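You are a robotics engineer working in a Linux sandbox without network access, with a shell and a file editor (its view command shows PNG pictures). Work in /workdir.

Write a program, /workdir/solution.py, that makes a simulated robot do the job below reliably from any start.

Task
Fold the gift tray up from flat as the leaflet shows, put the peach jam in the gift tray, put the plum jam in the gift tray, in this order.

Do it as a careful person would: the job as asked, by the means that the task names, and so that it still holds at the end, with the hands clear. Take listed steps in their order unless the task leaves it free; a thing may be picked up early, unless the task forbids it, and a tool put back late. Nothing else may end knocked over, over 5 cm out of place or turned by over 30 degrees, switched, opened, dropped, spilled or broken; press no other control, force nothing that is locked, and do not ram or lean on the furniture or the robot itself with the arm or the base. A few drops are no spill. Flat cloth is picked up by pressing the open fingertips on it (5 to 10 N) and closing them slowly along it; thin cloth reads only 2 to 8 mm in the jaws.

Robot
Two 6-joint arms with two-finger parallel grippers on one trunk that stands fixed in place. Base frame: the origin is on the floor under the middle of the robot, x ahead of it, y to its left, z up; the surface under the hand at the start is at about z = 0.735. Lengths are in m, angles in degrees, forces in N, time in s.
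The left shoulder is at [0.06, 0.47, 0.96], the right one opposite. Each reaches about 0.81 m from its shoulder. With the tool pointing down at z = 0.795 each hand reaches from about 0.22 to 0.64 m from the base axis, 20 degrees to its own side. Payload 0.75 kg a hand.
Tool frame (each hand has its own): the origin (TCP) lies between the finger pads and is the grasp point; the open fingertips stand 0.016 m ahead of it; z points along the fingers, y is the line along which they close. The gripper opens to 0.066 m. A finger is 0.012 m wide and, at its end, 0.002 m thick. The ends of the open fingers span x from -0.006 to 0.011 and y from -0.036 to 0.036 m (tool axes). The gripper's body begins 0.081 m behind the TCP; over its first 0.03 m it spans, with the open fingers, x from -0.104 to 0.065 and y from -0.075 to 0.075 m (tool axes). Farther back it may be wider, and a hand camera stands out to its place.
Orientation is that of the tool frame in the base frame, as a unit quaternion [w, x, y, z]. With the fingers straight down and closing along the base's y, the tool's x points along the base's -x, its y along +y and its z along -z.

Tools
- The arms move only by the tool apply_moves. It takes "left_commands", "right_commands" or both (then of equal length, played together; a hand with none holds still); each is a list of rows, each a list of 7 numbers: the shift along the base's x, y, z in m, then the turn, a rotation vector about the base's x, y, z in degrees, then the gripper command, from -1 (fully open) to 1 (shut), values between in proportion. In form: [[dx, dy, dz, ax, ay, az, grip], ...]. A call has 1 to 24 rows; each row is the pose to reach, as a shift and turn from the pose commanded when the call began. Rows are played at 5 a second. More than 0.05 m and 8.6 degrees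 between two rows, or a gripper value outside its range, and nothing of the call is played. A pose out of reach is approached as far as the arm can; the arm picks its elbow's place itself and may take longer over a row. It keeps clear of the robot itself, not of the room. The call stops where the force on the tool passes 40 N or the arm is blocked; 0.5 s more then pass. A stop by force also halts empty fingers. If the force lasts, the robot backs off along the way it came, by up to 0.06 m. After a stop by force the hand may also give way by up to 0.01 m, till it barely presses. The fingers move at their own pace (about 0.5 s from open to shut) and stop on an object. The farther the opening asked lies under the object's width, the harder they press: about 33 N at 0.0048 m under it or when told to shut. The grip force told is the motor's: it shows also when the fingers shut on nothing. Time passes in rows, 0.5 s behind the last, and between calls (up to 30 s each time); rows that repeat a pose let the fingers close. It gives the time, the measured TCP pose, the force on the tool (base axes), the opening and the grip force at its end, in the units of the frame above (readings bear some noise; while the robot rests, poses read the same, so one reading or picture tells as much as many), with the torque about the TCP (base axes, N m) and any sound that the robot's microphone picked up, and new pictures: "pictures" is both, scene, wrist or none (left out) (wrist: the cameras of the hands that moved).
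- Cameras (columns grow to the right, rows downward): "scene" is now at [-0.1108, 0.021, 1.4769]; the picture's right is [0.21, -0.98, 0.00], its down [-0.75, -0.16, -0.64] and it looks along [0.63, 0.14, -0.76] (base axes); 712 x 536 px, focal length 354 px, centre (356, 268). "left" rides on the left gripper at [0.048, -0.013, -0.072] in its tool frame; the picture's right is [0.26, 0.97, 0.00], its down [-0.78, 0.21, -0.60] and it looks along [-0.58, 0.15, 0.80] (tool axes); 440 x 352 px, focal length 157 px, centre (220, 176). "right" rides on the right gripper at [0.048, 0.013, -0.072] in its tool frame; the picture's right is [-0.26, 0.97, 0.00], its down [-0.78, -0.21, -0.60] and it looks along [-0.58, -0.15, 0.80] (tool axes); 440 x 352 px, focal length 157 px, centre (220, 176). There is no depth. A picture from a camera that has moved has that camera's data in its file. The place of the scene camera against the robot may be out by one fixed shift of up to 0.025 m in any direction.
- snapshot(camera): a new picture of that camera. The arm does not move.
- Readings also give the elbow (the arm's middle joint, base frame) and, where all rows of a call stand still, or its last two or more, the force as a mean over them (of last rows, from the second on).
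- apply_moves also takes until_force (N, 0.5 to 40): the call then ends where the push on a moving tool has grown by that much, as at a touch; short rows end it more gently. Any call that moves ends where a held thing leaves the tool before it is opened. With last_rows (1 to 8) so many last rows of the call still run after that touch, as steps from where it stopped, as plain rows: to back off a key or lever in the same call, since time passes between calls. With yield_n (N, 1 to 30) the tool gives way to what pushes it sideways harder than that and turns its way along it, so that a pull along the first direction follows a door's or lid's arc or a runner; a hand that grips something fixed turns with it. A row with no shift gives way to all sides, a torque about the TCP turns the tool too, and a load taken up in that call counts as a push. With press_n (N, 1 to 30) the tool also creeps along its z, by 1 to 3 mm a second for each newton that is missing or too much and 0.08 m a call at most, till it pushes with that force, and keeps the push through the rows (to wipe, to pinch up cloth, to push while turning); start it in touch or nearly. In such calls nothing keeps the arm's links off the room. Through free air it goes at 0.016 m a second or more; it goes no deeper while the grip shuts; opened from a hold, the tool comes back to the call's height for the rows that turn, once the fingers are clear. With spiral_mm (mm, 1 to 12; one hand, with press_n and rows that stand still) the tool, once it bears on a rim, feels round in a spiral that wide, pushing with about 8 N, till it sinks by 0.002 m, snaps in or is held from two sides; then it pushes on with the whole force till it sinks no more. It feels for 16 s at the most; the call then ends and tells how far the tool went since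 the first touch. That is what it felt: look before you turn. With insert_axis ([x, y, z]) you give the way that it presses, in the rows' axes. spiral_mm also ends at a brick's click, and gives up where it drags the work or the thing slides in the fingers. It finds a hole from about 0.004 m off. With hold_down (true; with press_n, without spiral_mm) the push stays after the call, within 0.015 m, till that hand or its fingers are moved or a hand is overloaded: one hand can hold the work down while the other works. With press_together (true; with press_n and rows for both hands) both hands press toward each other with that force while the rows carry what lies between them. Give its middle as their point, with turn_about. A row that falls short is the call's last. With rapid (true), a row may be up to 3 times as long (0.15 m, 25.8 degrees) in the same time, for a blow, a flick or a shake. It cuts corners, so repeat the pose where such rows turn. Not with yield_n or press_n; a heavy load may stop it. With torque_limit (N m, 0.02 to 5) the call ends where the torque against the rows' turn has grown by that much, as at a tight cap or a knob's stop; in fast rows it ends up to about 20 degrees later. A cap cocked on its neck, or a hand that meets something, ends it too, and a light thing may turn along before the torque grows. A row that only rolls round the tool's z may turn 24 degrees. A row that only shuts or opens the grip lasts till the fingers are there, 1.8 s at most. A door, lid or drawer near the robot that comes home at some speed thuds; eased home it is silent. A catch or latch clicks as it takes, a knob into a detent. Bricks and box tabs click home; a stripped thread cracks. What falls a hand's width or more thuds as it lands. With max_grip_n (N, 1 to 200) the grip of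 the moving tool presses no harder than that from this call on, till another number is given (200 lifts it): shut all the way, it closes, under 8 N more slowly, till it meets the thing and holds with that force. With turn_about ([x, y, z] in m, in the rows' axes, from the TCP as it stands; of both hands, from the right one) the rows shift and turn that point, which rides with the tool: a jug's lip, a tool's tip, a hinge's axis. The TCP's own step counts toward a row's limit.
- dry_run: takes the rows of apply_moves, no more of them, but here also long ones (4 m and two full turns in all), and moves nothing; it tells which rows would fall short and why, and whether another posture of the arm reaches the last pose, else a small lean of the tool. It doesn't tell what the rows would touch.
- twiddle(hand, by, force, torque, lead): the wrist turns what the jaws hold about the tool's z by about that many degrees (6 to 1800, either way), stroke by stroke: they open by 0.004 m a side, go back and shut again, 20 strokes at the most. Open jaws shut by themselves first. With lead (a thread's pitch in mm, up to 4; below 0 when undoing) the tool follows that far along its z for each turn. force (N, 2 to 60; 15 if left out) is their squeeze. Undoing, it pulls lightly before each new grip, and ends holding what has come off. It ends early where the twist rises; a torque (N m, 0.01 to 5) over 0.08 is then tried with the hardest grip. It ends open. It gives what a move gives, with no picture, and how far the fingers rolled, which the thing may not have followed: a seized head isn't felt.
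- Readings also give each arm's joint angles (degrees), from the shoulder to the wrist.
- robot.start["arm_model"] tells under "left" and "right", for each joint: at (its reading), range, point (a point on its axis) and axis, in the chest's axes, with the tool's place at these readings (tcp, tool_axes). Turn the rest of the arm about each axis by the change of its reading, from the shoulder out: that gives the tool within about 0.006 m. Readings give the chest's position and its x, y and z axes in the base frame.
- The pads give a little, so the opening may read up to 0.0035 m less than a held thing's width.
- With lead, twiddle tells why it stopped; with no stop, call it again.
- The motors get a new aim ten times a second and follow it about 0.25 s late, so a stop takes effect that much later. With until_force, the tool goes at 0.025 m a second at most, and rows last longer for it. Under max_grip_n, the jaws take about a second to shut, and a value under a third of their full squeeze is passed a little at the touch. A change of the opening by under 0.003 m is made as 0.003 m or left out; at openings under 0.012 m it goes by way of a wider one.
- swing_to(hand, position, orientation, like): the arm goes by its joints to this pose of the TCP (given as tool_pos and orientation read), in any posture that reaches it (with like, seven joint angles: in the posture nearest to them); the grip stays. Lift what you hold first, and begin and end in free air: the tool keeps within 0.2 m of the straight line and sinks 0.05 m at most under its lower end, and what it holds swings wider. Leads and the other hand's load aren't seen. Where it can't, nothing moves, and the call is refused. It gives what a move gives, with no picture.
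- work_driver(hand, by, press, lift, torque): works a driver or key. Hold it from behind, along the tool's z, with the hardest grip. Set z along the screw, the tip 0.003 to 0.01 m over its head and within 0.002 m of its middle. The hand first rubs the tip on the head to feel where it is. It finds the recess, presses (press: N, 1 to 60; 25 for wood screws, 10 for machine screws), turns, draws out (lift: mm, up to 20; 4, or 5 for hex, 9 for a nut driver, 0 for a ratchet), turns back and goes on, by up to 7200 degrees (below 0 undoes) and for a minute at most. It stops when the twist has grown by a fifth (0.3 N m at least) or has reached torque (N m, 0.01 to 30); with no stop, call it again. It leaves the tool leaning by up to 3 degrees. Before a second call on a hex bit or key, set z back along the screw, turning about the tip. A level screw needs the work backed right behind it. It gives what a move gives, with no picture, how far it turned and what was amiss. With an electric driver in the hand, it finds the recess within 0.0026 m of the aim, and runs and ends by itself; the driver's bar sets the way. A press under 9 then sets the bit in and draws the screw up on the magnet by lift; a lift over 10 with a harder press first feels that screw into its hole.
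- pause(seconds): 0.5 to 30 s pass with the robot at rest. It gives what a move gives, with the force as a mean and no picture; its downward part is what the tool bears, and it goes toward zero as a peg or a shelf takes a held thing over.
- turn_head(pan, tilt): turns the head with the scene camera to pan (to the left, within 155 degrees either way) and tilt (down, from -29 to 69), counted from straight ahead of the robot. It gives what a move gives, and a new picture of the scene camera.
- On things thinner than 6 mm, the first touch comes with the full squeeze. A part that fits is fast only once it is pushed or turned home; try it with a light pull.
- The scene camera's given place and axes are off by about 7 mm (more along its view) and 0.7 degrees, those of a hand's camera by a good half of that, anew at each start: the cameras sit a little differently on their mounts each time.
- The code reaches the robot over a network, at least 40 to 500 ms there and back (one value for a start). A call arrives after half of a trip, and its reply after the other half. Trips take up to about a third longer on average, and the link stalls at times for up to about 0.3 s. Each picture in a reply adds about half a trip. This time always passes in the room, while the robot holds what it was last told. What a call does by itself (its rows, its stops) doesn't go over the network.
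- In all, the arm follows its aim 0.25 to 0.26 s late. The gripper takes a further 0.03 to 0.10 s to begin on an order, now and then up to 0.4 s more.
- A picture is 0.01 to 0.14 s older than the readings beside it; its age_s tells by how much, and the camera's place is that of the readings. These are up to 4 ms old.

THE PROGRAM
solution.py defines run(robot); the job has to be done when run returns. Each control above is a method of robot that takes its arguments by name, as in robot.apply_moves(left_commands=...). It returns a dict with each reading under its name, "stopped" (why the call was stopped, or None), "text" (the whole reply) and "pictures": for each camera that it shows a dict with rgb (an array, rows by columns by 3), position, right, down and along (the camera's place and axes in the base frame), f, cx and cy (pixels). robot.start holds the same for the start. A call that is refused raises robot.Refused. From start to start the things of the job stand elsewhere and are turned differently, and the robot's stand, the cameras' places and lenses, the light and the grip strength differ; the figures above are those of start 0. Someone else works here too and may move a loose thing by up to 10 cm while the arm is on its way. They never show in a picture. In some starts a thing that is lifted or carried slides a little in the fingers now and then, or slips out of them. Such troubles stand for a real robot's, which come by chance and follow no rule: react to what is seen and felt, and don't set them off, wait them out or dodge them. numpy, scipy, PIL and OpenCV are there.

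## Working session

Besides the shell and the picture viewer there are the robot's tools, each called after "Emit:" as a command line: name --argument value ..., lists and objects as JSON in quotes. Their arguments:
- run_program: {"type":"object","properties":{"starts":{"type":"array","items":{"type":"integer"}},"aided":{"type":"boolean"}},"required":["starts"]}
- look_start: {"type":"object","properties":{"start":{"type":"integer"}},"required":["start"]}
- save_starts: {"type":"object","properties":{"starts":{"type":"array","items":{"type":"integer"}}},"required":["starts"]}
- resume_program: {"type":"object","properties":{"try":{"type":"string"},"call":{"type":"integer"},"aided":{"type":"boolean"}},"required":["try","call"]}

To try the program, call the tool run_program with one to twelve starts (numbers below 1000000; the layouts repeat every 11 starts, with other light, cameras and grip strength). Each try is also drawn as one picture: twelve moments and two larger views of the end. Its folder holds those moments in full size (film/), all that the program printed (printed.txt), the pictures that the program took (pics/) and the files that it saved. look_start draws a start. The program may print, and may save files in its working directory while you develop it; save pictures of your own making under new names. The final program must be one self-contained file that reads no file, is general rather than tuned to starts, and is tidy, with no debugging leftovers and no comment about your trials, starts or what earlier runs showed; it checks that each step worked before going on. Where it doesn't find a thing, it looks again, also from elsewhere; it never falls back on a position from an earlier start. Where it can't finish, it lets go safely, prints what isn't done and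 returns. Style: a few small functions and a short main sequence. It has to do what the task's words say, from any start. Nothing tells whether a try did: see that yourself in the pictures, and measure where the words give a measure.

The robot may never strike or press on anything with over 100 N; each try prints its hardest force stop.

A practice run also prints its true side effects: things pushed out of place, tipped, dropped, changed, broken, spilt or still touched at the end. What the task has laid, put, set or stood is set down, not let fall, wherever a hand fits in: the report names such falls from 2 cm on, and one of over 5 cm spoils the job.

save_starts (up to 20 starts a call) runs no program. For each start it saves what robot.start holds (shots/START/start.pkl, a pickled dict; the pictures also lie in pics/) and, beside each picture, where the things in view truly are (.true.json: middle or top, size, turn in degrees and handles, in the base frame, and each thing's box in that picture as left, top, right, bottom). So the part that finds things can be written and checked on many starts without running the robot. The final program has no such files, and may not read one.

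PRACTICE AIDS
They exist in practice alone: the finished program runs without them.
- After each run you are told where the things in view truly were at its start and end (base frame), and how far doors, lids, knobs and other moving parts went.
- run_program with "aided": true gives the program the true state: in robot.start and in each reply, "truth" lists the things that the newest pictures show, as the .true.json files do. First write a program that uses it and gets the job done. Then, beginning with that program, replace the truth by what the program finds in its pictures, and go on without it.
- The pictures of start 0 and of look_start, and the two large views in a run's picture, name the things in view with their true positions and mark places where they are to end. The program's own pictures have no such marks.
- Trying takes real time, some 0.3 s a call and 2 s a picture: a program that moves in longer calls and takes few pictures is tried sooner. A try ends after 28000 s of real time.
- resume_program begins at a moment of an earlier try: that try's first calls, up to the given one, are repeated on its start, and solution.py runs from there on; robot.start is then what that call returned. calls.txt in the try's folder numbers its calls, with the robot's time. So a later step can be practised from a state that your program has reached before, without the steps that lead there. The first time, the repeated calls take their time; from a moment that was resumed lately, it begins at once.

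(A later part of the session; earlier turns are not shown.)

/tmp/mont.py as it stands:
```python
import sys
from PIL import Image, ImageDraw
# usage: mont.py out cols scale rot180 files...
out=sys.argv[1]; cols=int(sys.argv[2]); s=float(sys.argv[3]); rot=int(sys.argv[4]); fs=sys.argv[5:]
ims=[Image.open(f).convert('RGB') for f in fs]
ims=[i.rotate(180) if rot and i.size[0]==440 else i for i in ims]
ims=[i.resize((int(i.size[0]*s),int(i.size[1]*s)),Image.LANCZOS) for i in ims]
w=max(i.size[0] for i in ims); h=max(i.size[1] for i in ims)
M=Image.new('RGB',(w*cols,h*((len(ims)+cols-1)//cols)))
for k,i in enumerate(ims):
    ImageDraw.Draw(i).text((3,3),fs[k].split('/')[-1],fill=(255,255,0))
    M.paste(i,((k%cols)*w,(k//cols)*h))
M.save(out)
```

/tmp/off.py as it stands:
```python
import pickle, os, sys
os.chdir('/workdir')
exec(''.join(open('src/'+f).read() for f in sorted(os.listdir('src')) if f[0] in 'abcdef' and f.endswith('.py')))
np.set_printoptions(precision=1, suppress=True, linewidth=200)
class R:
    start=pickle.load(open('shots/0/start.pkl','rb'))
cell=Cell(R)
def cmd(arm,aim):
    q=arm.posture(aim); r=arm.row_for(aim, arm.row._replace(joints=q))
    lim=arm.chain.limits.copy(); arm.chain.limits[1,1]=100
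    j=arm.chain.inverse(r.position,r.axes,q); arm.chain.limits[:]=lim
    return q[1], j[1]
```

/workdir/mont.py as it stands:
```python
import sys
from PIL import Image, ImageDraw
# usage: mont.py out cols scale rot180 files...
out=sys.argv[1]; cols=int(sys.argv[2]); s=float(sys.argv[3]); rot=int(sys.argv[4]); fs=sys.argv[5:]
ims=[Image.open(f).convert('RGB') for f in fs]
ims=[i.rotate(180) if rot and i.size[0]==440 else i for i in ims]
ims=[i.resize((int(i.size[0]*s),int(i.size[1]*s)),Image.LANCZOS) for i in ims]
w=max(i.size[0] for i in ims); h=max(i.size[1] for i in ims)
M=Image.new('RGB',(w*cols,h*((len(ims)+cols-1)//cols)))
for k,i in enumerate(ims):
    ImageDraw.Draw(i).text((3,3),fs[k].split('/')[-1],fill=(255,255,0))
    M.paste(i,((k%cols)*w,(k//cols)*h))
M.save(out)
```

```bash
cd /workdir; cat src/b_tray.py
```

```text
# ---------------------------------------------------------------- the tray's shape

def mirrored(*half):
    return np.array(half + tuple((x, -y) for x, y in half[::-1]), float)


# The panels' outlines: the first number runs away from the crease, the second along it.
CARD = 0.003
FLOOR = mirrored((-93.2, 56.5), (93.2, 56.5))
LONG_WALL = mirrored((0, 90), (53.5, 90))
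EAR_SHAPE = np.array([(0, 3), (47, 4), (52, 7), (52, 36), (27, 50), (0, 51.5)])
END_FLAP = mirrored((0, 58.5), (53.2, 58.5)), mirrored((0, 54.3), (6.7, 54.3)), mirrored((0, 54.2), (51, 51.6))
SLOT = np.array([(84.3, 18), (84.3, 42), (88.9, 42), (88.9, 18)])

# What is estimated: the tray's x, y and heading, its creases' angles, and what is amiss with each camera's pose.
# Walls are named by their side across the tray, ends by their side along it, ears by both.
POSE = [0, 1, 2]
WALL = {1: 3, -1: 4}
EAR = {(1, 1): 5, (1, -1): 6, (-1, 1): 7, (-1, -1): 8}
END = {1: [9, 10, 11], -1: [12, 13, 14]}
CAMERA = {"left": slice(15, 21), "right": slice(21, 27), "scene": slice(27, 33)}

PRIED, RAISED, STANDING = 20, 35, 62
FLAP_RAISED, FLAP_LOCKED = (49, 20, 2), (90, 86, 93)
WALL_GUESSES, EAR_GUESSES = range(0, 101, 5), range(-20, 101, 10)
FLAP_GUESSES = ((0, 0, 0), (12, 5, 2), (25, 10, 0), (37, 15, 0), FLAP_RAISED, (52, 40, 15), (52, 55, 30), (55, 58, 55),
                (65, 65, 45), (75, 80, 50), FLAP_LOCKED)


def bent(away, normal, angle):
    c, s = cos_sin(angle)
    return c * away + s * normal, c * normal - s * away


def panels(state):
    """For each panel: origin, axis away from its crease, axis along it, inner normal and outline."""
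    along, across, middle = heading(state[2]), heading(state[2] + 90), vec(state[0], state[1], TABLE + CARD / 2)
    found = [(middle, along, across, UP, FLOOR)]
    for side in WALL:
        origin = middle + side * across * 0.0565
        away, normal = bent(side * across, UP, state[WALL[side]])
        found.append((origin, away, along, normal, LONG_WALL))
        for end in END:
            ear_away, ear_normal = bent(end * along, normal, state[EAR[end, side]])
            found.append((origin + end * along * 0.09, ear_away, away, ear_normal, EAR_SHAPE))
    for end in END:
        origin, away, normal = middle + end * along * 0.0932, end * along, UP
        for crease, outline in zip(END[end], END_FLAP):
            away, normal = bent(away, normal, state[crease])
            found.append((origin, away, across, normal, outline))
            origin = origin + away * outline[1, 0] / 1000
    return found


def edge_samples():
    """Points on the panels' edges: panel, place (2), direction of the edge (2), outward normal (2), on a slot."""
    loops = [(k, panel[4], False) for k, panel in enumerate(panels(np.zeros(15)))]
    loops += [(0, SLOT * corner, True) for corner in EAR]
    samples = []
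    for panel, outline, slot in loops:
        for p, q in zip(outline, np.roll(outline, -1, 0)):
            tangent = (q - p) / norm(q - p)
            normal = vec(tangent[1], -tangent[0])
            normal *= np.sign(normal @ (p - outline.mean(0))) * (-1 if slot else 1)
            if not slot or norm(q - p) > 6:
                samples += [(panel, *(p + s * tangent), *tangent, *normal, slot) for s in np.arange(2.5, norm(q - p) - 2, 4)]
    return np.array(samples)


EDGES = edge_samples()


def panel_frames(state):
    return np.array([panel[:4] for panel in panels(state)])


def on_card(frames, samples, face, shift=0):
    """The samples' places in the base frame, on the given face of the card."""
    frame, xy = frames[samples[:, 0].astype(int)], samples[:, 1:3] + shift
    return frame[:, 0] + (xy[:, :1] * frame[:, 1] + xy[:, 1:] * frame[:, 2]) / 1000 + face[:, None] * frame[:, 3] * CARD / 2


# ---------------------------------------------------------------- cameras

def project(camera, points):
    ray = points - camera["position"]
    depth = np.maximum(ray @ camera["along"], 0.01)
    flat = np.stack([ray @ camera["right"], ray @ camera["down"]], -1) / depth[..., None]
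    return camera["f"] * flat + vec(camera["cx"], camera["cy"]) - 0.5


def pixel_grid(view):
    return np.moveaxis(np.indices(view["rgb"].shape[:2])[::-1], 0, -1)


def back_project(camera, pixels, z):
    flat = (pixels + 0.5 - vec(camera["cx"], camera["cy"])) / camera["f"]
    ray = flat[..., :1] * camera["right"] + flat[..., 1:] * camera["down"] + camera["along"]
    return camera["position"] + ray * (z - camera["position"][2]) / np.minimum(ray[..., 2:], -1e-3)


def displaced(camera, change, about=None):
    """The camera shifted by change[:3] and turned by change[3:]."""
    turn, about = turned(change[3:]), camera["position"] if about is None else about
    return dict(camera, position=about + change[:3] + turn @ (camera["position"] - about),
                **{axis: turn @ camera[axis] for axis in ("right", "down", "along")})


def corrected(view, estimate):
    change = estimate[CAMERA[view["name"]]]
    if view["name"] == "scene":
        return displaced(view, change)
    change = view["jacobian"] @ change
    return displaced(view, np.r_[np.radians(change[:3]), change[3:]], view["tcp"])


def sample(image, pixels):
    return ndimage.map_coordinates(image, [pixels[..., 1], pixels[..., 0]], order=1, mode="nearest")


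FINGER = np.array([(0.0109, 0.0403, 0.001), (0.008, 0.033, 0.016), (-0.002, 0.033, 0.016), (-0.0048, 0.033, 0.001)])


def finger_edges(camera):
    """Pixels on the outline of the open fingertips, and its normals there."""
    pixels, normals = [], []
    for side in (1, -1):
        corners = project(camera, FINGER * [1, side, 1])
        for a, b in zip(corners, corners[1:]):
            normal = vec(b[1] - a[1], a[0] - b[0]) / norm(b - a)
            pixels += [a + t * (b - a) for t in np.linspace(0.2, 0.8, 7)]
            normals += [normal * np.sign(normal @ (a - corners.mean(0)))] * 7
    return np.array(pixels), np.array(normals)


def find_mount(picture, arm):
    """How a hand camera truly sits in the tool frame, told from the dark open fingertips in its picture."""
    place, axes = arm.read_pose()
    camera = dict(picture, position=(picture["position"] - place) @ axes,
                  **{axis: picture[axis] @ axes for axis in ("right", "down", "along")})
    light = cv2.GaussianBlur(picture["rgb"].max(2).astype("f4"), (0, 0), 0.7)
    capped = np.minimum(cv2.GaussianBlur(light, (0, 0), 1.0), 110)
    shifts = np.mgrid[-16:16.1:1.5, -16:16.1:1.5].reshape(2, -1).T / 1000
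    depth, guesses = (FINGER.mean(0) * [1, 0, 1] - camera["position"]) @ camera["along"], []
    for ahead in np.arange(-0.018, 0.0181, 0.003):
        pixels, normals = finger_edges(displaced(camera, np.r_[ahead * camera["along"], 0, 0, 0]))
        pixels = pixels - (shifts * camera["f"] / (depth - ahead))[:, None]
        score = (sample(capped, pixels + 2.5 * normals) - 2 * sample(capped, pixels - 2.5 * normals)).mean(1)
        right, down = shifts[score.argmax()]
        guesses.append((score.max(), *(ahead * camera["along"] + right * camera["right"] + down * camera["down"]), 0, 0, 0))
    mount = np.array(max(guesses)[1:])
    for reach in (4, 3, 2):
        (pixels, normals), along = finger_edges(displaced(camera, mount)), np.arange(-reach - 1, reach + 1.01, 0.5)
        rise = np.maximum(np.gradient(sample(light, pixels[:, None] + along[:, None] * normals[:, None]), axis=1), 0)
        rise = np.where(rise > 0.5 * rise.max(1, keepdims=True), rise, 0) ** 2
        seen = pixels + normals * (rise @ along / (rise.sum(1) + 1e-9))[:, None]
        mount = least_squares(
            lambda m: np.r_[((finger_edges(displaced(camera, m))[0] - seen) * normals).sum(1), m[:3] / 0.005, m[3:] / 0.4],
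            mount, loss="soft_l1", f_scale=0.7, x_scale=[0.001] * 3 + [0.5] * 3).x
    return mount


# ---------------------------------------------------------------- seeing the tray

def colour_maps(rgb):
    """Maps that tell the red card from the table; `vote` is 1 on card, -1 off it, and 0 on what is dark or grey."""
    red, green, blue = np.moveaxis(cv2.GaussianBlur(rgb.astype("f4"), (0, 0), 0.6), 2, 0)
    ratio, lit = (red - green) / (red + green + 8), red * ((red > 1.3 * blue) | (red > 170))
    vote = ((ratio > 0.36) & (lit > 45)).astype("f4") - ((ratio < 0.3) & (lit > 55))
    return dict(redness=red - 1.9 * green + 0.45 * blue, ratio=ratio, lit=lit, vote=vote)


def fill(mask, camera, corners):
    """Draw the part of a convex polygon that lies before the camera."""
    depth = (corners - camera["position"]) @ camera["along"] - 0.015
    if depth.min() < 0:
        kept = []
        for p, q, d, e in zip(corners, np.roll(corners, -1, 0), depth, np.roll(depth, -1)):
            kept += [p] * int(d >= 0) + ([p + (q - p) * d / (d - e)] if d * e < 0 else [])
        corners = np.array(kept)
    if len(corners):
        cv2.fillConvexPoly(mask, np.round(project(camera, corners) * 16).astype("i4"), 1, shift=4)


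def silhouettes(views, estimate):
    faces = [origin + (outline[:, :1] * away + outline[:, 1:] * along) / 1000
             for origin, away, along, _, outline in panels(estimate)]
    for view in views:
        camera, mask = corrected(view, estimate), np.zeros(view["vote"].shape, "u1")
        for corners in faces:
            fill(mask, camera, corners)
        yield view, mask.view(bool)


def overlap(views, estimate):
    """Roughly how many cm2 of the modelled tray look like card, less those that do not."""
    return sum(view["vote"][mask].sum() * view["pixel_area"] for view, mask in silhouettes(views, estimate))


def agreement(views, estimate):
    """The share of the modelled tray that looks like card, of all that is lit."""
    votes = np.concatenate([view["vote"][mask] * view["pixel_area"] for view, mask in silhouettes(views, estimate)])
    return votes.clip(0).sum() / (abs(votes).sum() + 1e-9)


def hidden(camera, state, points, own):
    """Whether the rays to these points meet another panel than their own."""
    rays, met = points - camera["position"], np.zeros(len(points), bool)
    for k, (origin, away, along, normal, outline) in enumerate(panels(state)):
        origin = origin + normal * CARD / 2 * np.sign((camera["position"] - origin) @ normal)
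        t = (origin - camera["position"]) @ normal / (rays @ normal + 1e-12)
        hit, edge = 1000 * (camera["position"] + t[:, None] * rays - origin), np.roll(outline, -1, 0) - outline
        inside = (edge[:, 0] * ((hit @ along)[:, None] - outline[:, 1])
                  - edge[:, 1] * ((hit @ away)[:, None] - outline[:, 0])) / norm(edge, axis=1)
        met |= ((inside > -0.3).all(1) | (inside < 0.3).all(1)) & (t > 0) & (own != k)
    return met


def outline_points(camera, state, reach):
    """The edge samples that lie on the tray's outline in a picture, with their face, pixel and outward normal."""
    frames = panel_frames(state)
    frame = frames[EDGES[:, 0].astype(int)]
    face = np.sign(((camera["position"] - frame[:, 0]) * frame[:, 3]).sum(1))
    points = on_card(frames, EDGES, face)
    pixels = project(camera, points)
    tangent, outward = (project(camera, on_card(frames, EDGES, face, EDGES[:, k:k + 2])) - pixels for k in (3, 5))
    normals = tangent[:, ::-1] * [1, -1] / (norm(tangent, axis=1, keepdims=True) + 1e-9)
    scale = (normals * outward).sum(1)
    shown = ((pixels > 3) & (pixels < np.array(camera["lit"].shape[::-1]) - 4)).all(1)
    shown &= (points - camera["position"]) @ camera["along"] > 0.02
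    shown &= np.where(EDGES[:, 7], (abs(scale) > 0.55) & (reach < 4), abs(scale) > 0.08)
    for gap in (1, 3, 6):
        shown &= ~hidden(camera, state, on_card(frames, EDGES, face, gap * EDGES[:, 5:7]), EDGES[:, 0])
    return EDGES[shown], face[shown], pixels[shown], (normals * np.sign(scale)[:, None])[shown]


def match_edges(camera, state, reach):
    """Pair the outline's points with where the card's edge is seen, up to `reach` pixels along their normals."""
    samples, face, pixels, normals = outline_points(camera, state, reach)
    along = np.arange(-reach - 2.5, reach + 2.51, 0.5)
    lines = pixels[:, None] + along[:, None] * normals[:, None]
    redness, ratio, lit = (sample(camera[k], lines) for k in ("redness", "ratio", "lit"))
    card, other, at = (ratio > 0.36) & (lit > 45), (ratio < 0.3) & (lit > 55), np.arange(5, len(along) - 5)
    edge = card[:, at - 3] & card[:, at - 5] & ~card[:, at + 3] & (other[:, at + 3] | other[:, at + 5] | (samples[:, 7:] > 0))
    score = edge * (redness[:, at - 1] - redness[:, at + 1]) / (1 + (along[at] / reach) ** 2)
    found, near = score.max(1) > 8, at[score.argmax(1)][:, None] + np.arange(-3, 4)
    fall = np.maximum(np.take_along_axis(redness, near - 1, 1) - np.take_along_axis(redness, near + 1, 1), 0) ** 2
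    offset = (fall * along[near]).sum(1) / (fall.sum(1) + 1e-9)
    return samples[found], face[found], (pixels + offset[:, None] * normals)[found], normals[found]


def climb(score, start, steps):
    """Pattern search for a higher score, along the entries that have a step."""
    best, moves = score(start), np.diag(steps)[steps > 0]
    for scale in (1, 0.5, 0.25):
        for _ in range(8):
            before = best
            for move in np.r_[moves, -moves] * scale:
                if (value := score(start + move)) > best:
                    start, best = start + move, value
            if best == before:
                break
    return start


class Belief:
    """A Gaussian estimate of the tray, of the joints' offsets and of the scene camera's error."""

    FINE = np.r_[0.003, 0.003, 1.5, [4] * 12, [1.5] * 12, [np.inf] * 6]
    NUDGE = np.r_[1e-4, 1e-4, [0.05] * 13, [0.02] * 12, [1e-4] * 3, [0.02] * 3]

    def __init__(self):
        self.mean = np.zeros(33)
        self.cov = np.diag(np.r_[0.1, 0.1, 30, [0.3] * 12, [0.5, 0.6, 0.6, 2.5, 2.5, 3.5] * 2, [0.012] * 3, [0.7] * 3] ** 2)
        self.unsure = {}

    def loosen(self, entries, spread):
        entries = np.r_[entries]
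        self.cov[entries, entries] += np.square(spread)

    def expect(self, entries, values, spread, others=()):
        """These entries have changed: likely to `values`, else to one of `others`."""
        self.mean[entries] = values
        self.loosen(entries, spread)
        if len(others):
            self.unsure[tuple(np.r_[entries])] = others

    def doubt_creases(self):
        for group, guesses in (WALL, WALL_GUESSES), (EAR, EAR_GUESSES), (END, FLAP_GUESSES):
            for entries in group.values():
                self.expect(entries, self.mean[entries], 5, guesses)

    def rough_fit(self, views):
        """Bring what is uncertain near enough for the edges to be matched, by the silhouette alone."""
        start, spread = self.mean.copy(), np.sqrt(np.diag(self.cov))
        for entries, others in self.unsure.items():
            guesses = np.tile(start, (len(others) + 1, 1))
            guesses[1:, entries] = np.reshape(others, (len(others), -1))
            start = max(guesses, key=lambda guess: overlap(views, guess) - 3 * (guess != start).any())
        steps = np.where(spread > self.FINE, np.minimum(spread, 4 * self.FINE), 0)
        return start, climb(lambda x: overlap(views, x) - 0.3 * np.square((x - start) / spread).sum(), start, steps)

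    def fine_fit(self, views, prior, estimate):
        """Robust Gauss-Newton fit of the model's outline to the card's edges."""
        weight = np.linalg.inv(self.cov)
        free = np.r_[(slice(15), *(CAMERA[view["name"]] for view in views))]
        for widest in (10, 6, 4, 3, 2.5):
            reaches = [max(2.5, widest * (0.4 if view["name"] == "scene" else 1)) for view in views]
            pairs = [match_edges(corrected(view, estimate), estimate, reach) for view, reach in zip(views, reaches)]
            reach = np.repeat(reaches, [len(pair[0]) for pair in pairs])

            def misses(x):
                frames = panel_frames(x)
                return np.concatenate([((project(corrected(view, x), on_card(frames, samples, face)) - seen) * normals).sum(1)
                                       for view, (samples, face, seen, normals) in zip(views, pairs)])

            miss, slope, step = misses(estimate), np.zeros((len(reach), 33)), np.zeros(33)
            for k in free:
                slope[:, k] = (misses(estimate + np.diag(self.NUDGE)[k]) - miss) / self.NUDGE[k]
            for strictness in (1.5, 2.5, 4, 4):
                trust = 1 / (1 + ((miss + slope @ step) * strictness / reach) ** 2) / np.maximum(reach / 2, 1.5) ** 2
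                information = slope.T * trust @ slope + weight
                step = -np.linalg.solve(information, slope.T * trust @ miss + weight @ (estimate - prior))
            estimate = estimate + step
        return estimate, np.linalg.inv(information), int((abs(misses(estimate)) < 1).sum())

    def update(self, views):
        """Take in the views, if the tray shows in them about as believed; one view alone settles no crease."""
        mean, cov, points = self.fine_fit(views, *self.rough_fit(views))
        if points < 40 or agreement(views, mean) < 0.85:
            return False
        self.mean, self.cov = mean, cov
        if len(views) > 1:
            self.unsure = {}
        for entries in self.unsure:
            self.loosen(entries, 5)
        return True

    def search(self, view):
        """Look for the tray anywhere on the table before the robot."""
        places = back_project(corrected(view, self.mean), pixel_grid(view), TABLE)
        near = (places[..., 0] > 0.15) & (places[..., 0] < 0.85) & (abs(places[..., 1]) < 0.55)
        labels = ndimage.label(ndimage.binary_closing((view["vote"] > 0) & near))[0]
        card = labels == 1 + np.bincount(labels.ravel(), minlength=2)[1:].argmax()
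        if card.sum() * view["pixel_area"] < 80:
            return False
        guesses = [np.r_[places[card].mean(0)[:2], self.mean[2] + turn, self.mean[3:]] for turn in range(-90, 90, 15)]
        guesses = [climb(lambda x: overlap([view], x), guess, np.r_[0.02, 0.02, 6, np.zeros(30)])
                   for guess in sorted(guesses, key=lambda x: -overlap([view], x))[:3]]
        self.expect(POSE, max(guesses, key=lambda x: overlap([view], x))[POSE], (0.02, 0.02, 5))
        return self.update([view])
```

```bash
cd /workdir; ls runs | tail -12; cat v.sh tr.sh /tmp/sub.py; cat /tmp/t.py | head -60
```

```text
079_start7
079_start8
080_start4
080_start5
080_start6
080_start7
081_start10
081_start11
081_start12
081_start16
081_start17
081_start9
#!/bin/bash
# v.sh [run prefix or ""] [grep]: the log of a run; without a pattern only steps, looks and events
d=$(ls -d /workdir/runs/${1}* | tail -1); echo $d; cd $d
sed -E 's/ +/ /g; s/\[ /[/g; s/ \]/]/g' dbg.txt | grep -E "${2:-STEP|LOOK|TRUE|TROUBLE|!!|REFUSED|JAR}" | cut -c1-${W:-170}; tail -1 calls.txt; tail -4 printed.txt | cut -c1-200
#!/bin/bash
# tr.sh run [lines before] [max]: what led up to each trouble
W=400 /workdir/v.sh $1 "." | sed -E 's/ \[[-0-9. ]+\] \[[-0-9. ]+\]$//; s/ \(the readings.*//; s/: the force on the tool passed its limit at//; s/ e\+\+:.*e--:[-0-9]+//' | grep -v -E "^ TRUE|TROUBLE #[0-9]+ fold_tray" | grep -B${2:-4} -m${3:-4} TROUBLE | cut -c1-140
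def sub(p,a,b):
    p='/workdir/src/'+p; s=open(p).read(); assert s.count(a)==1,(p,a,s.count(a)); open(p,'w').write(s.replace(a,b))
exec(open('/tmp/off.py').read())
import collections, itertools
worst=collections.defaultdict(lambda:np.full(6,99.))
def call(self,name,**k): return dict(stopped=None,text='')
Arm.astray=lambda a:False; Cell.call=call; Cell.look=lambda *a:None; Arm.width=lambda a:2.5; Arm.fly=lambda s,*a,step=0.02,**k:s.move(*a,step=step)
approach=lambda cell,*aims:[arm.travel(aim) for arm,aim in aims]
rf=Arm.row_for
def row_for(arm,aim,last):
    f=sys._getframe(1)
    while f.f_code.co_name in('plan','play','move','<lambda>','travel','<genexpr>','<listcomp>'): f=f.f_back
    key=(arm.name,f.f_code.co_name)
    r=rf(arm,aim,last); j=arm.wide.inverse(r.position,r.axes,r.joints)
    worst[key]=np.minimum(worst[key],np.minimum(j-arm.chain.limits[:,0],arm.chain.limits[:,1]-j)); return r
Arm.row_for=row_for
import copy
def reset(pose,**creases):
    cell.belief=Belief(); cell.belief.mean[:3]=pose
    for k,v in creases.items(): cell.belief.mean[int(k[1:])]=v
    for a in cell.arms:
        a.wide=copy.deepcopy(a.chain); a.wide.limits=a.wide.limits+[-30,30]
        a.row=rf(a,a.parked(),a.row._replace(joints=a.posture(a.parked())))
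def go(name,f,*a):
    try: f(cell,*a)
    except Trouble as t:
        if 'stays' not in str(t): print(name,cell.belief.mean[:3]*[1000,1000,1],t)
for d in itertools.product((-1,1),repeat=3):
    p=WALL_POSES[-1][0]+np.multiply(WALL_POSES[-1][1],d)
    reset(p); go('wallR',fold_wall,cell.right); overfold_wall(cell,cell.right)
    reset(p,c4=87); go('carry1',carry_tray,WALL_POSES[1][0]); p=WALL_POSES[1][0]+np.multiply(WALL_POSES[1][1],d)
    reset(p,c4=87); go('wallL',fold_wall,cell.left)
    reset(p,c4=87,c3=87); go('carry',carry_tray,ENDS_POSE)
    p=ENDS_RANGE[0]+np.multiply(ENDS_RANGE[1],d)
    for a in cell.arms:
        reset(p,c4=87,c3=87); go('ears'+a.name,fold_ears,a)
        reset(p,c4=87,c3=87); go('end'+a.name,fold_end,a)
for p in [(.42,-.012,-66),(.464,-.081,-64),(.418,-.121,35),(.482,-.06,-79),(.496,-.041,-59),(.441,-.145,56),(.468,-.049,126),(.42,-.04,162),(.451,-.083,97),(.451,-.143,-86),(.462,-.069,-54)]:
    reset(p); go('shove',shove_blank,WALL_POSES[-1][0])
for k,v in worst.items():
    if v.min()<8: print(k,v)
```

```bash
cd /workdir; ./v.sh 081_start16 "STEP|TRUE|TROUBLE|!!" | cut -c1-220 | head -70
```

```text
/workdir/runs/081_start16
STEP #2 fold_tray
 TRUE (441 -145 56) 
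STEP #4 shove_blank
 TRUE (441 -145 56) 
 TRUE (412 -42 -2) 
STEP #16 fold_wall right
 TRUE (412 -42 -2) 
 #35 !! stopped in row 5 (left hand): the force on the tool passed its limit at 40 N (the readings are from after the stop); the commanded pose is now the measured one
TROUBLE #35 fold_wall stopped in row 5 (left hand): the force on the tool passed its limit at 40 N (the readings are from after the stop); the commanded pose is now the m
TROUBLE #35 fold_tray stopped in row 5 (left hand): the force on the tool passed its limit at 40 N (the readings are from after the stop); the commanded pose is now the m
STEP #37 fold_tray
 TRUE (415 -40 -1) 
STEP #44 fold_wall right
 TRUE (415 -40 -1) 
 TRUE (417 -40 0) w-:6
 TRUE (418 -42 -0) w-:37
 TRUE (420 -40 1) w-:87 e+-:-15 e--:-15
STEP #91 carry_tray
 TRUE (420 -40 1) w-:87 e+-:-15 e--:-15
 TRUE (404 -93 0) w-:87 e+-:-15 e--:-15
STEP #102 fold_wall left
 TRUE (404 -93 -0) w-:87 e+-:-15 e--:-15
 TRUE (407 -99 -2) w+:25 w-:81 e+-:-15 e--:-15
 TRUE (408 -104 -5) w+:86 w-:81 e++:-12 e+-:-15 e-+:-12 e--:-15
STEP #131 carry_tray
 TRUE (408 -104 -5) w+:86 w-:81 e++:-12 e+-:-15 e-+:-12 e--:-15
 TRUE (338 -100 -90) w+:86 w-:87 e++:-12 e+-:-15 e-+:-12 e--:-15
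STEP #142 fold_ears right
 TRUE (338 -100 -90) w+:86 w-:87 e++:-12 e+-:-15 e-+:-12 e--:-15
 TRUE (332 -103 -90) w+:78 w-:81 e++:83 e+-:80 e-+:-12 e--:-15
STEP #161 fold_ears right
 TRUE (332 -103 -90) w+:78 w-:81 e++:83 e+-:80 e-+:-12 e--:-15
 TRUE (327 -104 -89) w+:78 w-:80 e++:83 e+-:79 e-+:-12 e--:-15
STEP #176 fold_ears left
 TRUE (327 -104 -89) w+:78 w-:80 e++:83 e+-:79 e-+:-12 e--:-15
 TRUE (319 -105 -89) w+:79 w-:80 e++:83 e+-:79 e-+:81 e--:78
STEP #195 fold_ears left
 TRUE (319 -105 -89) w+:79 w-:80 e++:83 e+-:79 e-+:81 e--:78
 TRUE (315 -103 -90) w+:79 w-:79 e++:83 e+-:79 e-+:81 e--:78
STEP #210 fold_end left
 TRUE (315 -103 -90) w+:79 w-:79 e++:83 e+-:79 e-+:81 e--:78
 TRUE (317 -49 -90) w+:83 w-:90 e++:83 e+-:79 e-+:81 e--:86 o-:48 t-:19
 #243 !! heard: click, click
 TRUE (316 -49 -89) w+:88 w-:90 e++:83 e+-:79 e-+:90 e--:90 o-:90 t-:86 i-:93
STEP #252 fold_end right
 TRUE (316 -49 -89) w+:88 w-:90 e++:83 e+-:79 e-+:90 e--:90 o-:90 t-:86 i-:93
 #258 !! left hand out of reach, approached as far as the arm can: row 5 (row 5: the arm would meet the robot's body; short by 0.011 m and 0.0 degrees)
TROUBLE #258 fold_end a pose is out of reach
TROUBLE #258 fold_tray a pose is out of reach
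STEP #260 fold_tray
 TRUE (316 -49 -89) w+:88 w-:90 e++:83 e+-:79 e-+:90 e--:90 o-:90 t-:86 i-:93
STEP #267 fold_end right
 TRUE (316 -49 -89) w+:88 w-:90 e++:83 e+-:79 e-+:90 e--:90 o-:90 t-:86 i-:93
 #273 !! left hand out of reach, approached as far as the arm can: row 5 (row 5: the arm would meet the robot's body; short by 0.01 m and 0.0 degrees)
TROUBLE #273 fold_end a pose is out of reach
TROUBLE #273 fold_tray a pose is out of reach
STEP #275 fold_tray
 TRUE (316 -49 -89) w+:88 w-:90 e++:83 e+-:79 e-+:90 e--:90 o-:90 t-:86 i-:93
STEP #282 fold_end right
 TRUE (316 -49 -89) w+:88 w-:90 e++:83 e+-:79 e-+:90 e--:90 o-:90 t-:86 i-:93
 #288 !! left hand out of reach, approached as far as the arm can: row 5 (row 5: the arm would meet the robot's body; short by 0.012 m and 0.0 degrees)
TROUBLE #288 fold_end a pose is out of reach
TROUBLE #288 fold_tray a pose is out of reach
STEP #290 fold_tray
 TRUE (316 -49 -89) w+:88 w-:90 e++:83 e+-:79 e-+:90 e--:90 o-:90 t-:86 i-:93
STEP #297 fold_end right
 TRUE (316 -49 -89) w+:88 w-:90 e++:83 e+-:79 e-+:90 e--:90 o-:90 t-:86 i-:93
 #303 !! left hand out of reach, approached as far as the arm can: row 5 (row 5: the arm would meet the robot's body; short by 0.011 m and 0.0 degrees)
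TROUBLE #303 fold_end a pose is out of reach
```

```bash
cd /workdir; for s in 9 10 11 12 17; do echo == $s; ./v.sh 081_start$s "STEP|TRUE" | grep -A3 -E "fold_ears|fold_end|carry_tray" | grep -E "STEP|TRUE" | cut -c1-40 | tr '\n' ';' | sed -E 's/ w[+-]:[^;]*//g; s/TRUE//g' ; echo; done
```

```text
== 9
STEP #67 carry_tray;  (421 -51 5);  (407 -95 -1);STEP #78 fold_wall left;STEP #107 carry_tray;  (411 -104 -5);  (342 -99 -91);STEP #118 fold_ears right;  (342 -99 -91);  (341 -103 -90);STEP #137 fold_ears right;  (341 -103 -90);  (340 -104 -90);STEP #152 fold_ears left;  (340 -104 -90);  (336 -102 -90);STEP #171 fold_end left;  (336 -102 -90);  (339 -51 -90);  (338 -51 -90);STEP #216 fold_end right;  (338 -51 -90);  (340 -49 -89);  (339 -50 -90);
== 10
STEP #68 carry_tray;  (431 -73 -3);  (405 -95 -1);STEP #79 fold_wall left;STEP #108 carry_tray;  (411 -101 -5);  (340 -101 -91);STEP #119 fold_ears right;  (340 -101 -91);  (344 -102 -91);STEP #138 fold_ears left;  (344 -102 -91);  (344 -102 -91);STEP #157 fold_end left;  (344 -102 -91);  (344 -51 -91);  (344 -51 -90);STEP #199 fold_end right;  (344 -51 -90);  (348 -49 -90);  (347 -50 -91);
== 11
STEP #100 carry_tray;  (426 -59 -3);  (406 -90 0);STEP #111 fold_wall left;STEP #140 carry_tray;  (411 -99 -4);  (339 -98 -90);STEP #151 fold_ears right;  (339 -98 -90);  (335 -97 -90);STEP #170 fold_ears left;  (335 -97 -90);  (322 -97 -90);STEP #189 fold_ears left;  (322 -97 -90);  (311 -98 -90);STEP #204 carry_tray;  (311 -98 -90);  (338 -96 -89);STEP #215 fold_end left;  (338 -96 -89);  (338 -42 -89);  (337 -43 -89);STEP #265 fold_end right;  (337 -43 -89);  (340 -42 -89);  (339 -43 -89);
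== 12
STEP #88 carry_tray;  (441 -32 2);  (418 -62 -1);STEP #99 fold_wall right;STEP #114 carry_tray;  (421 -59 1);  (404 -96 -1);STEP #125 fold_wall left;STEP #154 carry_tray;  (409 -103 -5);  (338 -102 -90);STEP #165 fold_ears right;  (338 -102 -90);  (336 -102 -90);STEP #184 fold_ears left;  (336 -102 -90);  (331 -101 -90);STEP #203 fold_end left;  (331 -101 -90);  (333 -49 -90);  (332 -48 -90);STEP #245 fold_end right;  (332 -48 -90);  (333 -48 -89);  (333 -48 -90);
== 17
STEP #67 carry_tray;  (434 -89 -2);  (406 -100 -1);STEP #78 fold_wall left;STEP #107 carry_tray;  (412 -106 -4);  (342 -104 -91);STEP #118 fold_ears right;  (342 -104 -91);  (345 -107 -91);STEP #137 fold_ears right;  (345 -107 -91);  (342 -108 -91);STEP #152 fold_ears left;  (342 -108 -91);  (334 -107 -91);STEP #171 fold_end left;  (334 -107 -91);  (335 -56 -91);  (334 -56 -90);STEP #218 fold_end right;  (334 -56 -90);  (335 -57 -90);  (335 -57 -90);
```

```bash
cd /workdir; ./v.sh 081_start16 "STEP|TRUE|LOOK" | sed -n '/#142/,/#252/p' | cut -c1-150; for s in 9 17 11; do ./v.sh 081_start$s "STEP|TRUE|LOOK" | sed -n '/fold_ears/,/fold_end/p' | cut -c1-120 | head -32; done
```

```text
 LOOK #142 sr pts 284 agr 0.94 (343 -100 -90) w+:87 w-:82 e++:-12 e+-:-16 e-+:-12 e--:-15 [4.7 2.1 0.3] [-2.1 -1. 0.3]
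 TRUE (338 -100 -90) w+:86 w-:87 e++:-12 e+-:-15 e-+:-12 e--:-15
STEP #142 fold_ears right
 LOOK #147 srl pts 530 agr 0.95 (341 -100 -90) w+:87 w-:83 e++:-13 e+-:-16 e-+:-12 e--:-15 [4.6 1.2 0.5] [-2.5 -1.5 1.1]
 TRUE (338 -100 -90) w+:86 w-:87 e++:-12 e+-:-15 e-+:-12 e--:-15
 LOOK #161 slr pts 544 agr 0.95 (334 -103 -89) w+:79 w-:81 e++:82 e+-:10 e-+:-12 e--:-15 [4.5 1.3 0.7] [-2.7 -1.5 1.3]
 TRUE (332 -103 -90) w+:78 w-:81 e++:83 e+-:80 e-+:-12 e--:-15
STEP #161 fold_ears right
 LOOK #166 srl pts 536 agr 0.94 (334 -103 -89) w+:79 w-:82 e++:82 e+-:10 e-+:-12 e--:-15 [4.6 1.3 0.7] [-2.6 -1.2 1.3]
 TRUE (332 -103 -90) w+:78 w-:81 e++:83 e+-:80 e-+:-12 e--:-15
 LOOK #176 slr pts 564 agr 0.95 (329 -105 -89) w+:79 w-:79 e++:82 e+-:81 e-+:-12 e--:-15 [4.9 1.3 0.5] [-2.6 -1.3 1.2]
 TRUE (327 -104 -89) w+:78 w-:80 e++:83 e+-:79 e-+:-12 e--:-15
STEP #176 fold_ears left
 LOOK #181 slr pts 478 agr 0.94 (330 -105 -89) w+:79 w-:79 e++:82 e+-:81 e-+:-12 e--:-15 [5. 1.5 -0.1] [-2.2 -1.6 0.8]
 TRUE (327 -104 -89) w+:78 w-:80 e++:83 e+-:79 e-+:-12 e--:-15
 LOOK #195 slr pts 459 agr 0.95 (321 -105 -89) w+:80 w-:81 e++:82 e+-:81 e-+:80 e--:10 [4.7 1.6 0.5] [-2.1 -1.5 0.7]
 TRUE (319 -105 -89) w+:79 w-:80 e++:83 e+-:79 e-+:81 e--:78
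STEP #195 fold_ears left
 LOOK #200 slr pts 411 agr 0.93 (321 -106 -89) w+:80 w-:81 e++:82 e+-:81 e-+:80 e--:10 [4.9 1.5 0.3] [-2. -1.4 0.6]
 TRUE (319 -105 -89) w+:79 w-:80 e++:83 e+-:79 e-+:81 e--:78
 LOOK #210 slr pts 442 agr 0.95 (317 -104 -89) w+:80 w-:78 e++:82 e+-:81 e-+:80 e--:79 [5. 1.5 0.2] [-1.8 -1.3 0.3]
 TRUE (315 -103 -90) w+:79 w-:79 e++:83 e+-:79 e-+:81 e--:78
STEP #210 fold_end left
 LOOK #215 slr pts 453 agr 0.95 (317 -105 -89) w+:80 w-:78 e++:82 e+-:81 e-+:80 e--:79 [5. 1.9 0.1] [-1.6 -1.2 0.1]
 TRUE (315 -103 -90) w+:79 w-:79 e++:83 e+-:79 e-+:81 e--:78
 LOOK #236 sl pts 281 agr 0.90 (318 -49 -89) w+:84 w-:89 e++:82 e+-:81 e-+:80 e--:78 o-:50 t-:19 [4.9 2.1 0.4] [-1.6 -1.2 0.]
 TRUE (317 -49 -90) w+:83 w-:90 e++:83 e+-:79 e-+:81 e--:86 o-:48 t-:19
 LOOK #252 slr pts 338 agr 0.94 (318 -51 -89) w+:86 w-:89 e++:82 e+-:82 e-+:79 e--:78 o-:88 t-:86 i-:93 [4.8 1.8 0.5] [-1.5 -1.4 0.1]
STEP #118 fold_ears right
 LOOK #123 srl pts 510 agr 0.95 (343 -98 -89) w+:86 w-:78 e++:-11 e+-:-13 e-+:-11 e--:-13 [0.7 0.4 -0.1] [-0.7 -1.6 0.9]
 TRUE (342 -99 -91) w+:86 w-:87 e++:-11 e+-:-13 e-+:-11 e--:-13
 LOOK #137 slr pts 544 agr 0.96 (341 -102 -90) w+:81 w-:77 e++:83 e+-:49 e-+:-11 e--:-13 [0.6 0.3 -0.1] [-0.5 -1.3 1.4]
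 TRUE (341 -103 -90) w+:80 w-:81 e++:85 e+-:80 e-+:-11 e--:-13
STEP #137 fold_ears right
 LOOK #142 srl pts 540 agr 0.95 (341 -101 -90) w+:80 w-:79 e++:83 e+-:51 e-+:-11 e--:-13 [0.4 0.4 0.1] [-0.8 -1.4 1.5]
 TRUE (341 -103 -90) w+:80 w-:81 e++:85 e+-:80 e-+:-11 e--:-13
 LOOK #152 slr pts 571 agr 0.96 (340 -103 -90) w+:81 w-:80 e++:83 e+-:81 e-+:-11 e--:-13 [0.4 0.3 0.4] [-0.7 -1.4 1.6]
 TRUE (340 -104 -90) w+:80 w-:80 e++:85 e+-:80 e-+:-11 e--:-13
STEP #152 fold_ears left
 LOOK #157 slr pts 445 agr 0.95 (340 -103 -90) w+:81 w-:80 e++:84 e+-:82 e-+:-11 e--:-13 [0.2 0.8 0.2] [-0.2 -1.8 1.2]
 TRUE (340 -104 -90) w+:80 w-:80 e++:85 e+-:80 e-+:-11 e--:-13
 LOOK #171 slr pts 484 agr 0.96 (336 -101 -90) w+:79 w-:81 e++:84 e+-:82 e-+:80 e--:80 [-0. 1. 0.8] [0.1 -1.8 0.9]
 TRUE (336 -102 -90) w+:78 w-:81 e++:85 e+-:80 e-+:82 e--:79
STEP #171 fold_end left
STEP #118 fold_ears right
 LOOK #123 srl pts 447 agr 0.95 (342 -98 -90) w+:85 w-:79 e++:-9 e+-:-16 e-+:-9 e--:-16 [-0.9 1.3 -1.1] [3.7 -0.8 3.]
 TRUE (342 -104 -91) w+:85 w-:87 e++:-9 e+-:-16 e-+:-9 e--:-16
 LOOK #137 slr pts 481 agr 0.96 (344 -102 -90) w+:79 w-:77 e++:84 e+-:30 e-+:-9 e--:-16 [-1. 1.1 -1.2] [3.6 -0.7 3.6]
 TRUE (345 -107 -91) w+:79 w-:82 e++:85 e+-:82 e-+:-9 e--:-16
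STEP #137 fold_ears right
 LOOK #142 srl pts 477 agr 0.95 (344 -101 -90) w+:79 w-:79 e++:84 e+-:31 e-+:-9 e--:-16 [-1.1 1.2 -1.] [3.5 -0.5 3.7]
 TRUE (345 -107 -91) w+:79 w-:82 e++:85 e+-:82 e-+:-9 e--:-16
 LOOK #152 slr pts 520 agr 0.95 (341 -102 -90) w+:79 w-:80 e++:84 e+-:83 e-+:-9 e--:-16 [-1. 1.3 -0.8] [3.6 -0.6 3.7]
 TRUE (342 -108 -91) w+:79 w-:80 e++:85 e+-:82 e-+:-9 e--:-16
STEP #152 fold_ears left
 LOOK #157 slr pts 437 agr 0.94 (341 -102 -90) w+:79 w-:80 e++:85 e+-:84 e-+:-9 e--:-16 [-1.2 1.5 -0.9] [4.2 -0.9 3.3]
 TRUE (342 -108 -91) w+:79 w-:80 e++:85 e+-:82 e-+:-9 e--:-16
 LOOK #171 slr pts 470 agr 0.96 (333 -101 -90) w+:79 w-:82 e++:85 e+-:84 e-+:80 e--:79 [-1.6 1.7 -0.2] [4.4 -1. 3.]
 TRUE (334 -107 -91) w+:78 w-:81 e++:85 e+-:82 e-+:82 e--:80
STEP #171 fold_end left
STEP #151 fold_ears right
 LOOK #156 srl pts 487 agr 0.92 (341 -100 -90) w+:87 w-:78 e++:-12 e+-:-23 e-+:-11 e--:-24 [1.9 -1.2 0.7] [0.1 1.9 2.2]
 TRUE (339 -98 -90) w+:86 w-:90 e++:-11 e+-:-23 e-+:-11 e--:-23
 LOOK #170 slr pts 548 agr 0.96 (336 -101 -90) w+:80 w-:85 e++:81 e+-:82 e-+:-11 e--:-24 [2.2 -1.3 0.7] [0.1 1.8 2.7]
 TRUE (335 -97 -90) w+:79 w-:84 e++:82 e+-:80 e-+:-11 e--:-23
STEP #170 fold_ears left
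 LOOK #175 slr pts 500 agr 0.94 (337 -101 -90) w+:80 w-:84 e++:82 e+-:82 e-+:-11 e--:-24 [1.9 -1.2 0.5] [-0.1 1.7 2.8]
 TRUE (335 -97 -90) w+:79 w-:84 e++:82 e+-:80 e-+:-11 e--:-23
 LOOK #189 slr pts 461 agr 0.95 (323 -101 -90) w+:78 w-:83 e++:82 e+-:82 e-+:80 [1.7 -1.2 1.] [-0.1 1.9 2.9]
 TRUE (322 -97 -90) w+:78 w-:82 e++:82 e+-:80 e-+:83 e--:81
STEP #189 fold_ears left
 LOOK #194 slr pts 426 agr 0.93 (323 -102 -91) w+:78 w-:83 e++:82 e+-:82 e-+:80 [1.8 -1.4 0.8] [-0.4 2. 3.]
 TRUE (322 -97 -90) w+:78 w-:82 e++:82 e+-:80 e-+:83 e--:81
 LOOK #204 slr pts 459 agr 0.96 (312 -102 -91) w+:78 w-:81 e++:82 e+-:82 e-+:80 e--:81 [1.8 -1.3 0.8] [-0.1 2.2 2.7]
 TRUE (311 -98 -90) w+:78 w-:81 e++:82 e+-:80 e-+:83 e--:81
STEP #204 carry_tray
 LOOK #208 sr pts 270 agr 0.94 (312 -102 -91) w+:78 w-:81 e++:82 e+-:81 e-+:80 e--:82 [1.8 -1.3 0.8] [0.2 2.3 2.4]
 TRUE (311 -98 -90) w+:78 w-:81 e++:82 e+-:80 e-+:83 e--:81
 LOOK #215 sr pts 256 agr 0.90 (339 -100 -90) w+:78 w-:81 e++:82 e+-:81 e-+:80 e--:81 [1.8 -1.3 0.8] [0.2 2.3 2.3]
 TRUE (338 -96 -89) w+:78 w-:90 e++:82 e+-:80 e-+:83 e--:81
STEP #215 fold_end left
```

```bash
cd /workdir; cat /tmp/lk.py /tmp/off.py; ls runs/081_start16 | grep look | tr '\n' ' '; nproc; ls runs | awk -F_ '{print $1}' | sort -u | tail -12 | tr '\n' ' '
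```

```text
exec(open('/tmp/off.py').read())
import glob
def load(p):
    b,views,truth=pickle.load(open(p,'rb')); B=Belief(); B.__dict__.update(b)
    views=[dict(v,**colour_maps(v['rgb'])) for v in views]
    return B,views,truth
import pickle, os, sys
os.chdir('/workdir')
exec(''.join(open('src/'+f).read() for f in sorted(os.listdir('src')) if f[0] in 'abcdef' and f.endswith('.py')))
np.set_printoptions(precision=1, suppress=True, linewidth=200)
class R:
    start=pickle.load(open('shots/0/start.pkl','rb'))
cell=Cell(R)
def cmd(arm,aim):
    q=arm.posture(aim); r=arm.row_for(aim, arm.row._replace(joints=q))
    lim=arm.chain.limits.copy(); arm.chain.limits[1,1]=100
    j=arm.chain.inverse(r.position,r.axes,q); arm.chain.limits[:]=lim
    return q[1], j[1]
look004.pkl look009.pkl look016.pkl look025.pkl look044.pkl look049.pkl look066.pkl look083.pkl look091.pkl look095.pkl look102.pkl look107.pkl look122.pkl look131.pkl look135.pkl look142.pkl look147.pkl look161.pkl look166.pkl look176.pkl look181.pkl look195.pkl look200.pkl look210.pkl look215.pkl look236.pkl look252.pkl look257.pkl look267.pkl look272.pkl look282.pkl look287.pkl look297.pkl look302.pkl look312.pkl look317.pkl look327.pkl look332.pkl look342.pkl look347.pkl look357.pkl look362.pkl look372.pkl look377.pkl 2
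070 071 072 073 074 075 076 077 078 079 080 081 
```

```bash
cd /workdir/runs/081_start16; python3 /workdir/mont.py /tmp/v/a.png 2 0.55 0 o161_scene.jpg o161_left.jpg o161_right.jpg o195_scene.jpg
```

```text
(no output)
```

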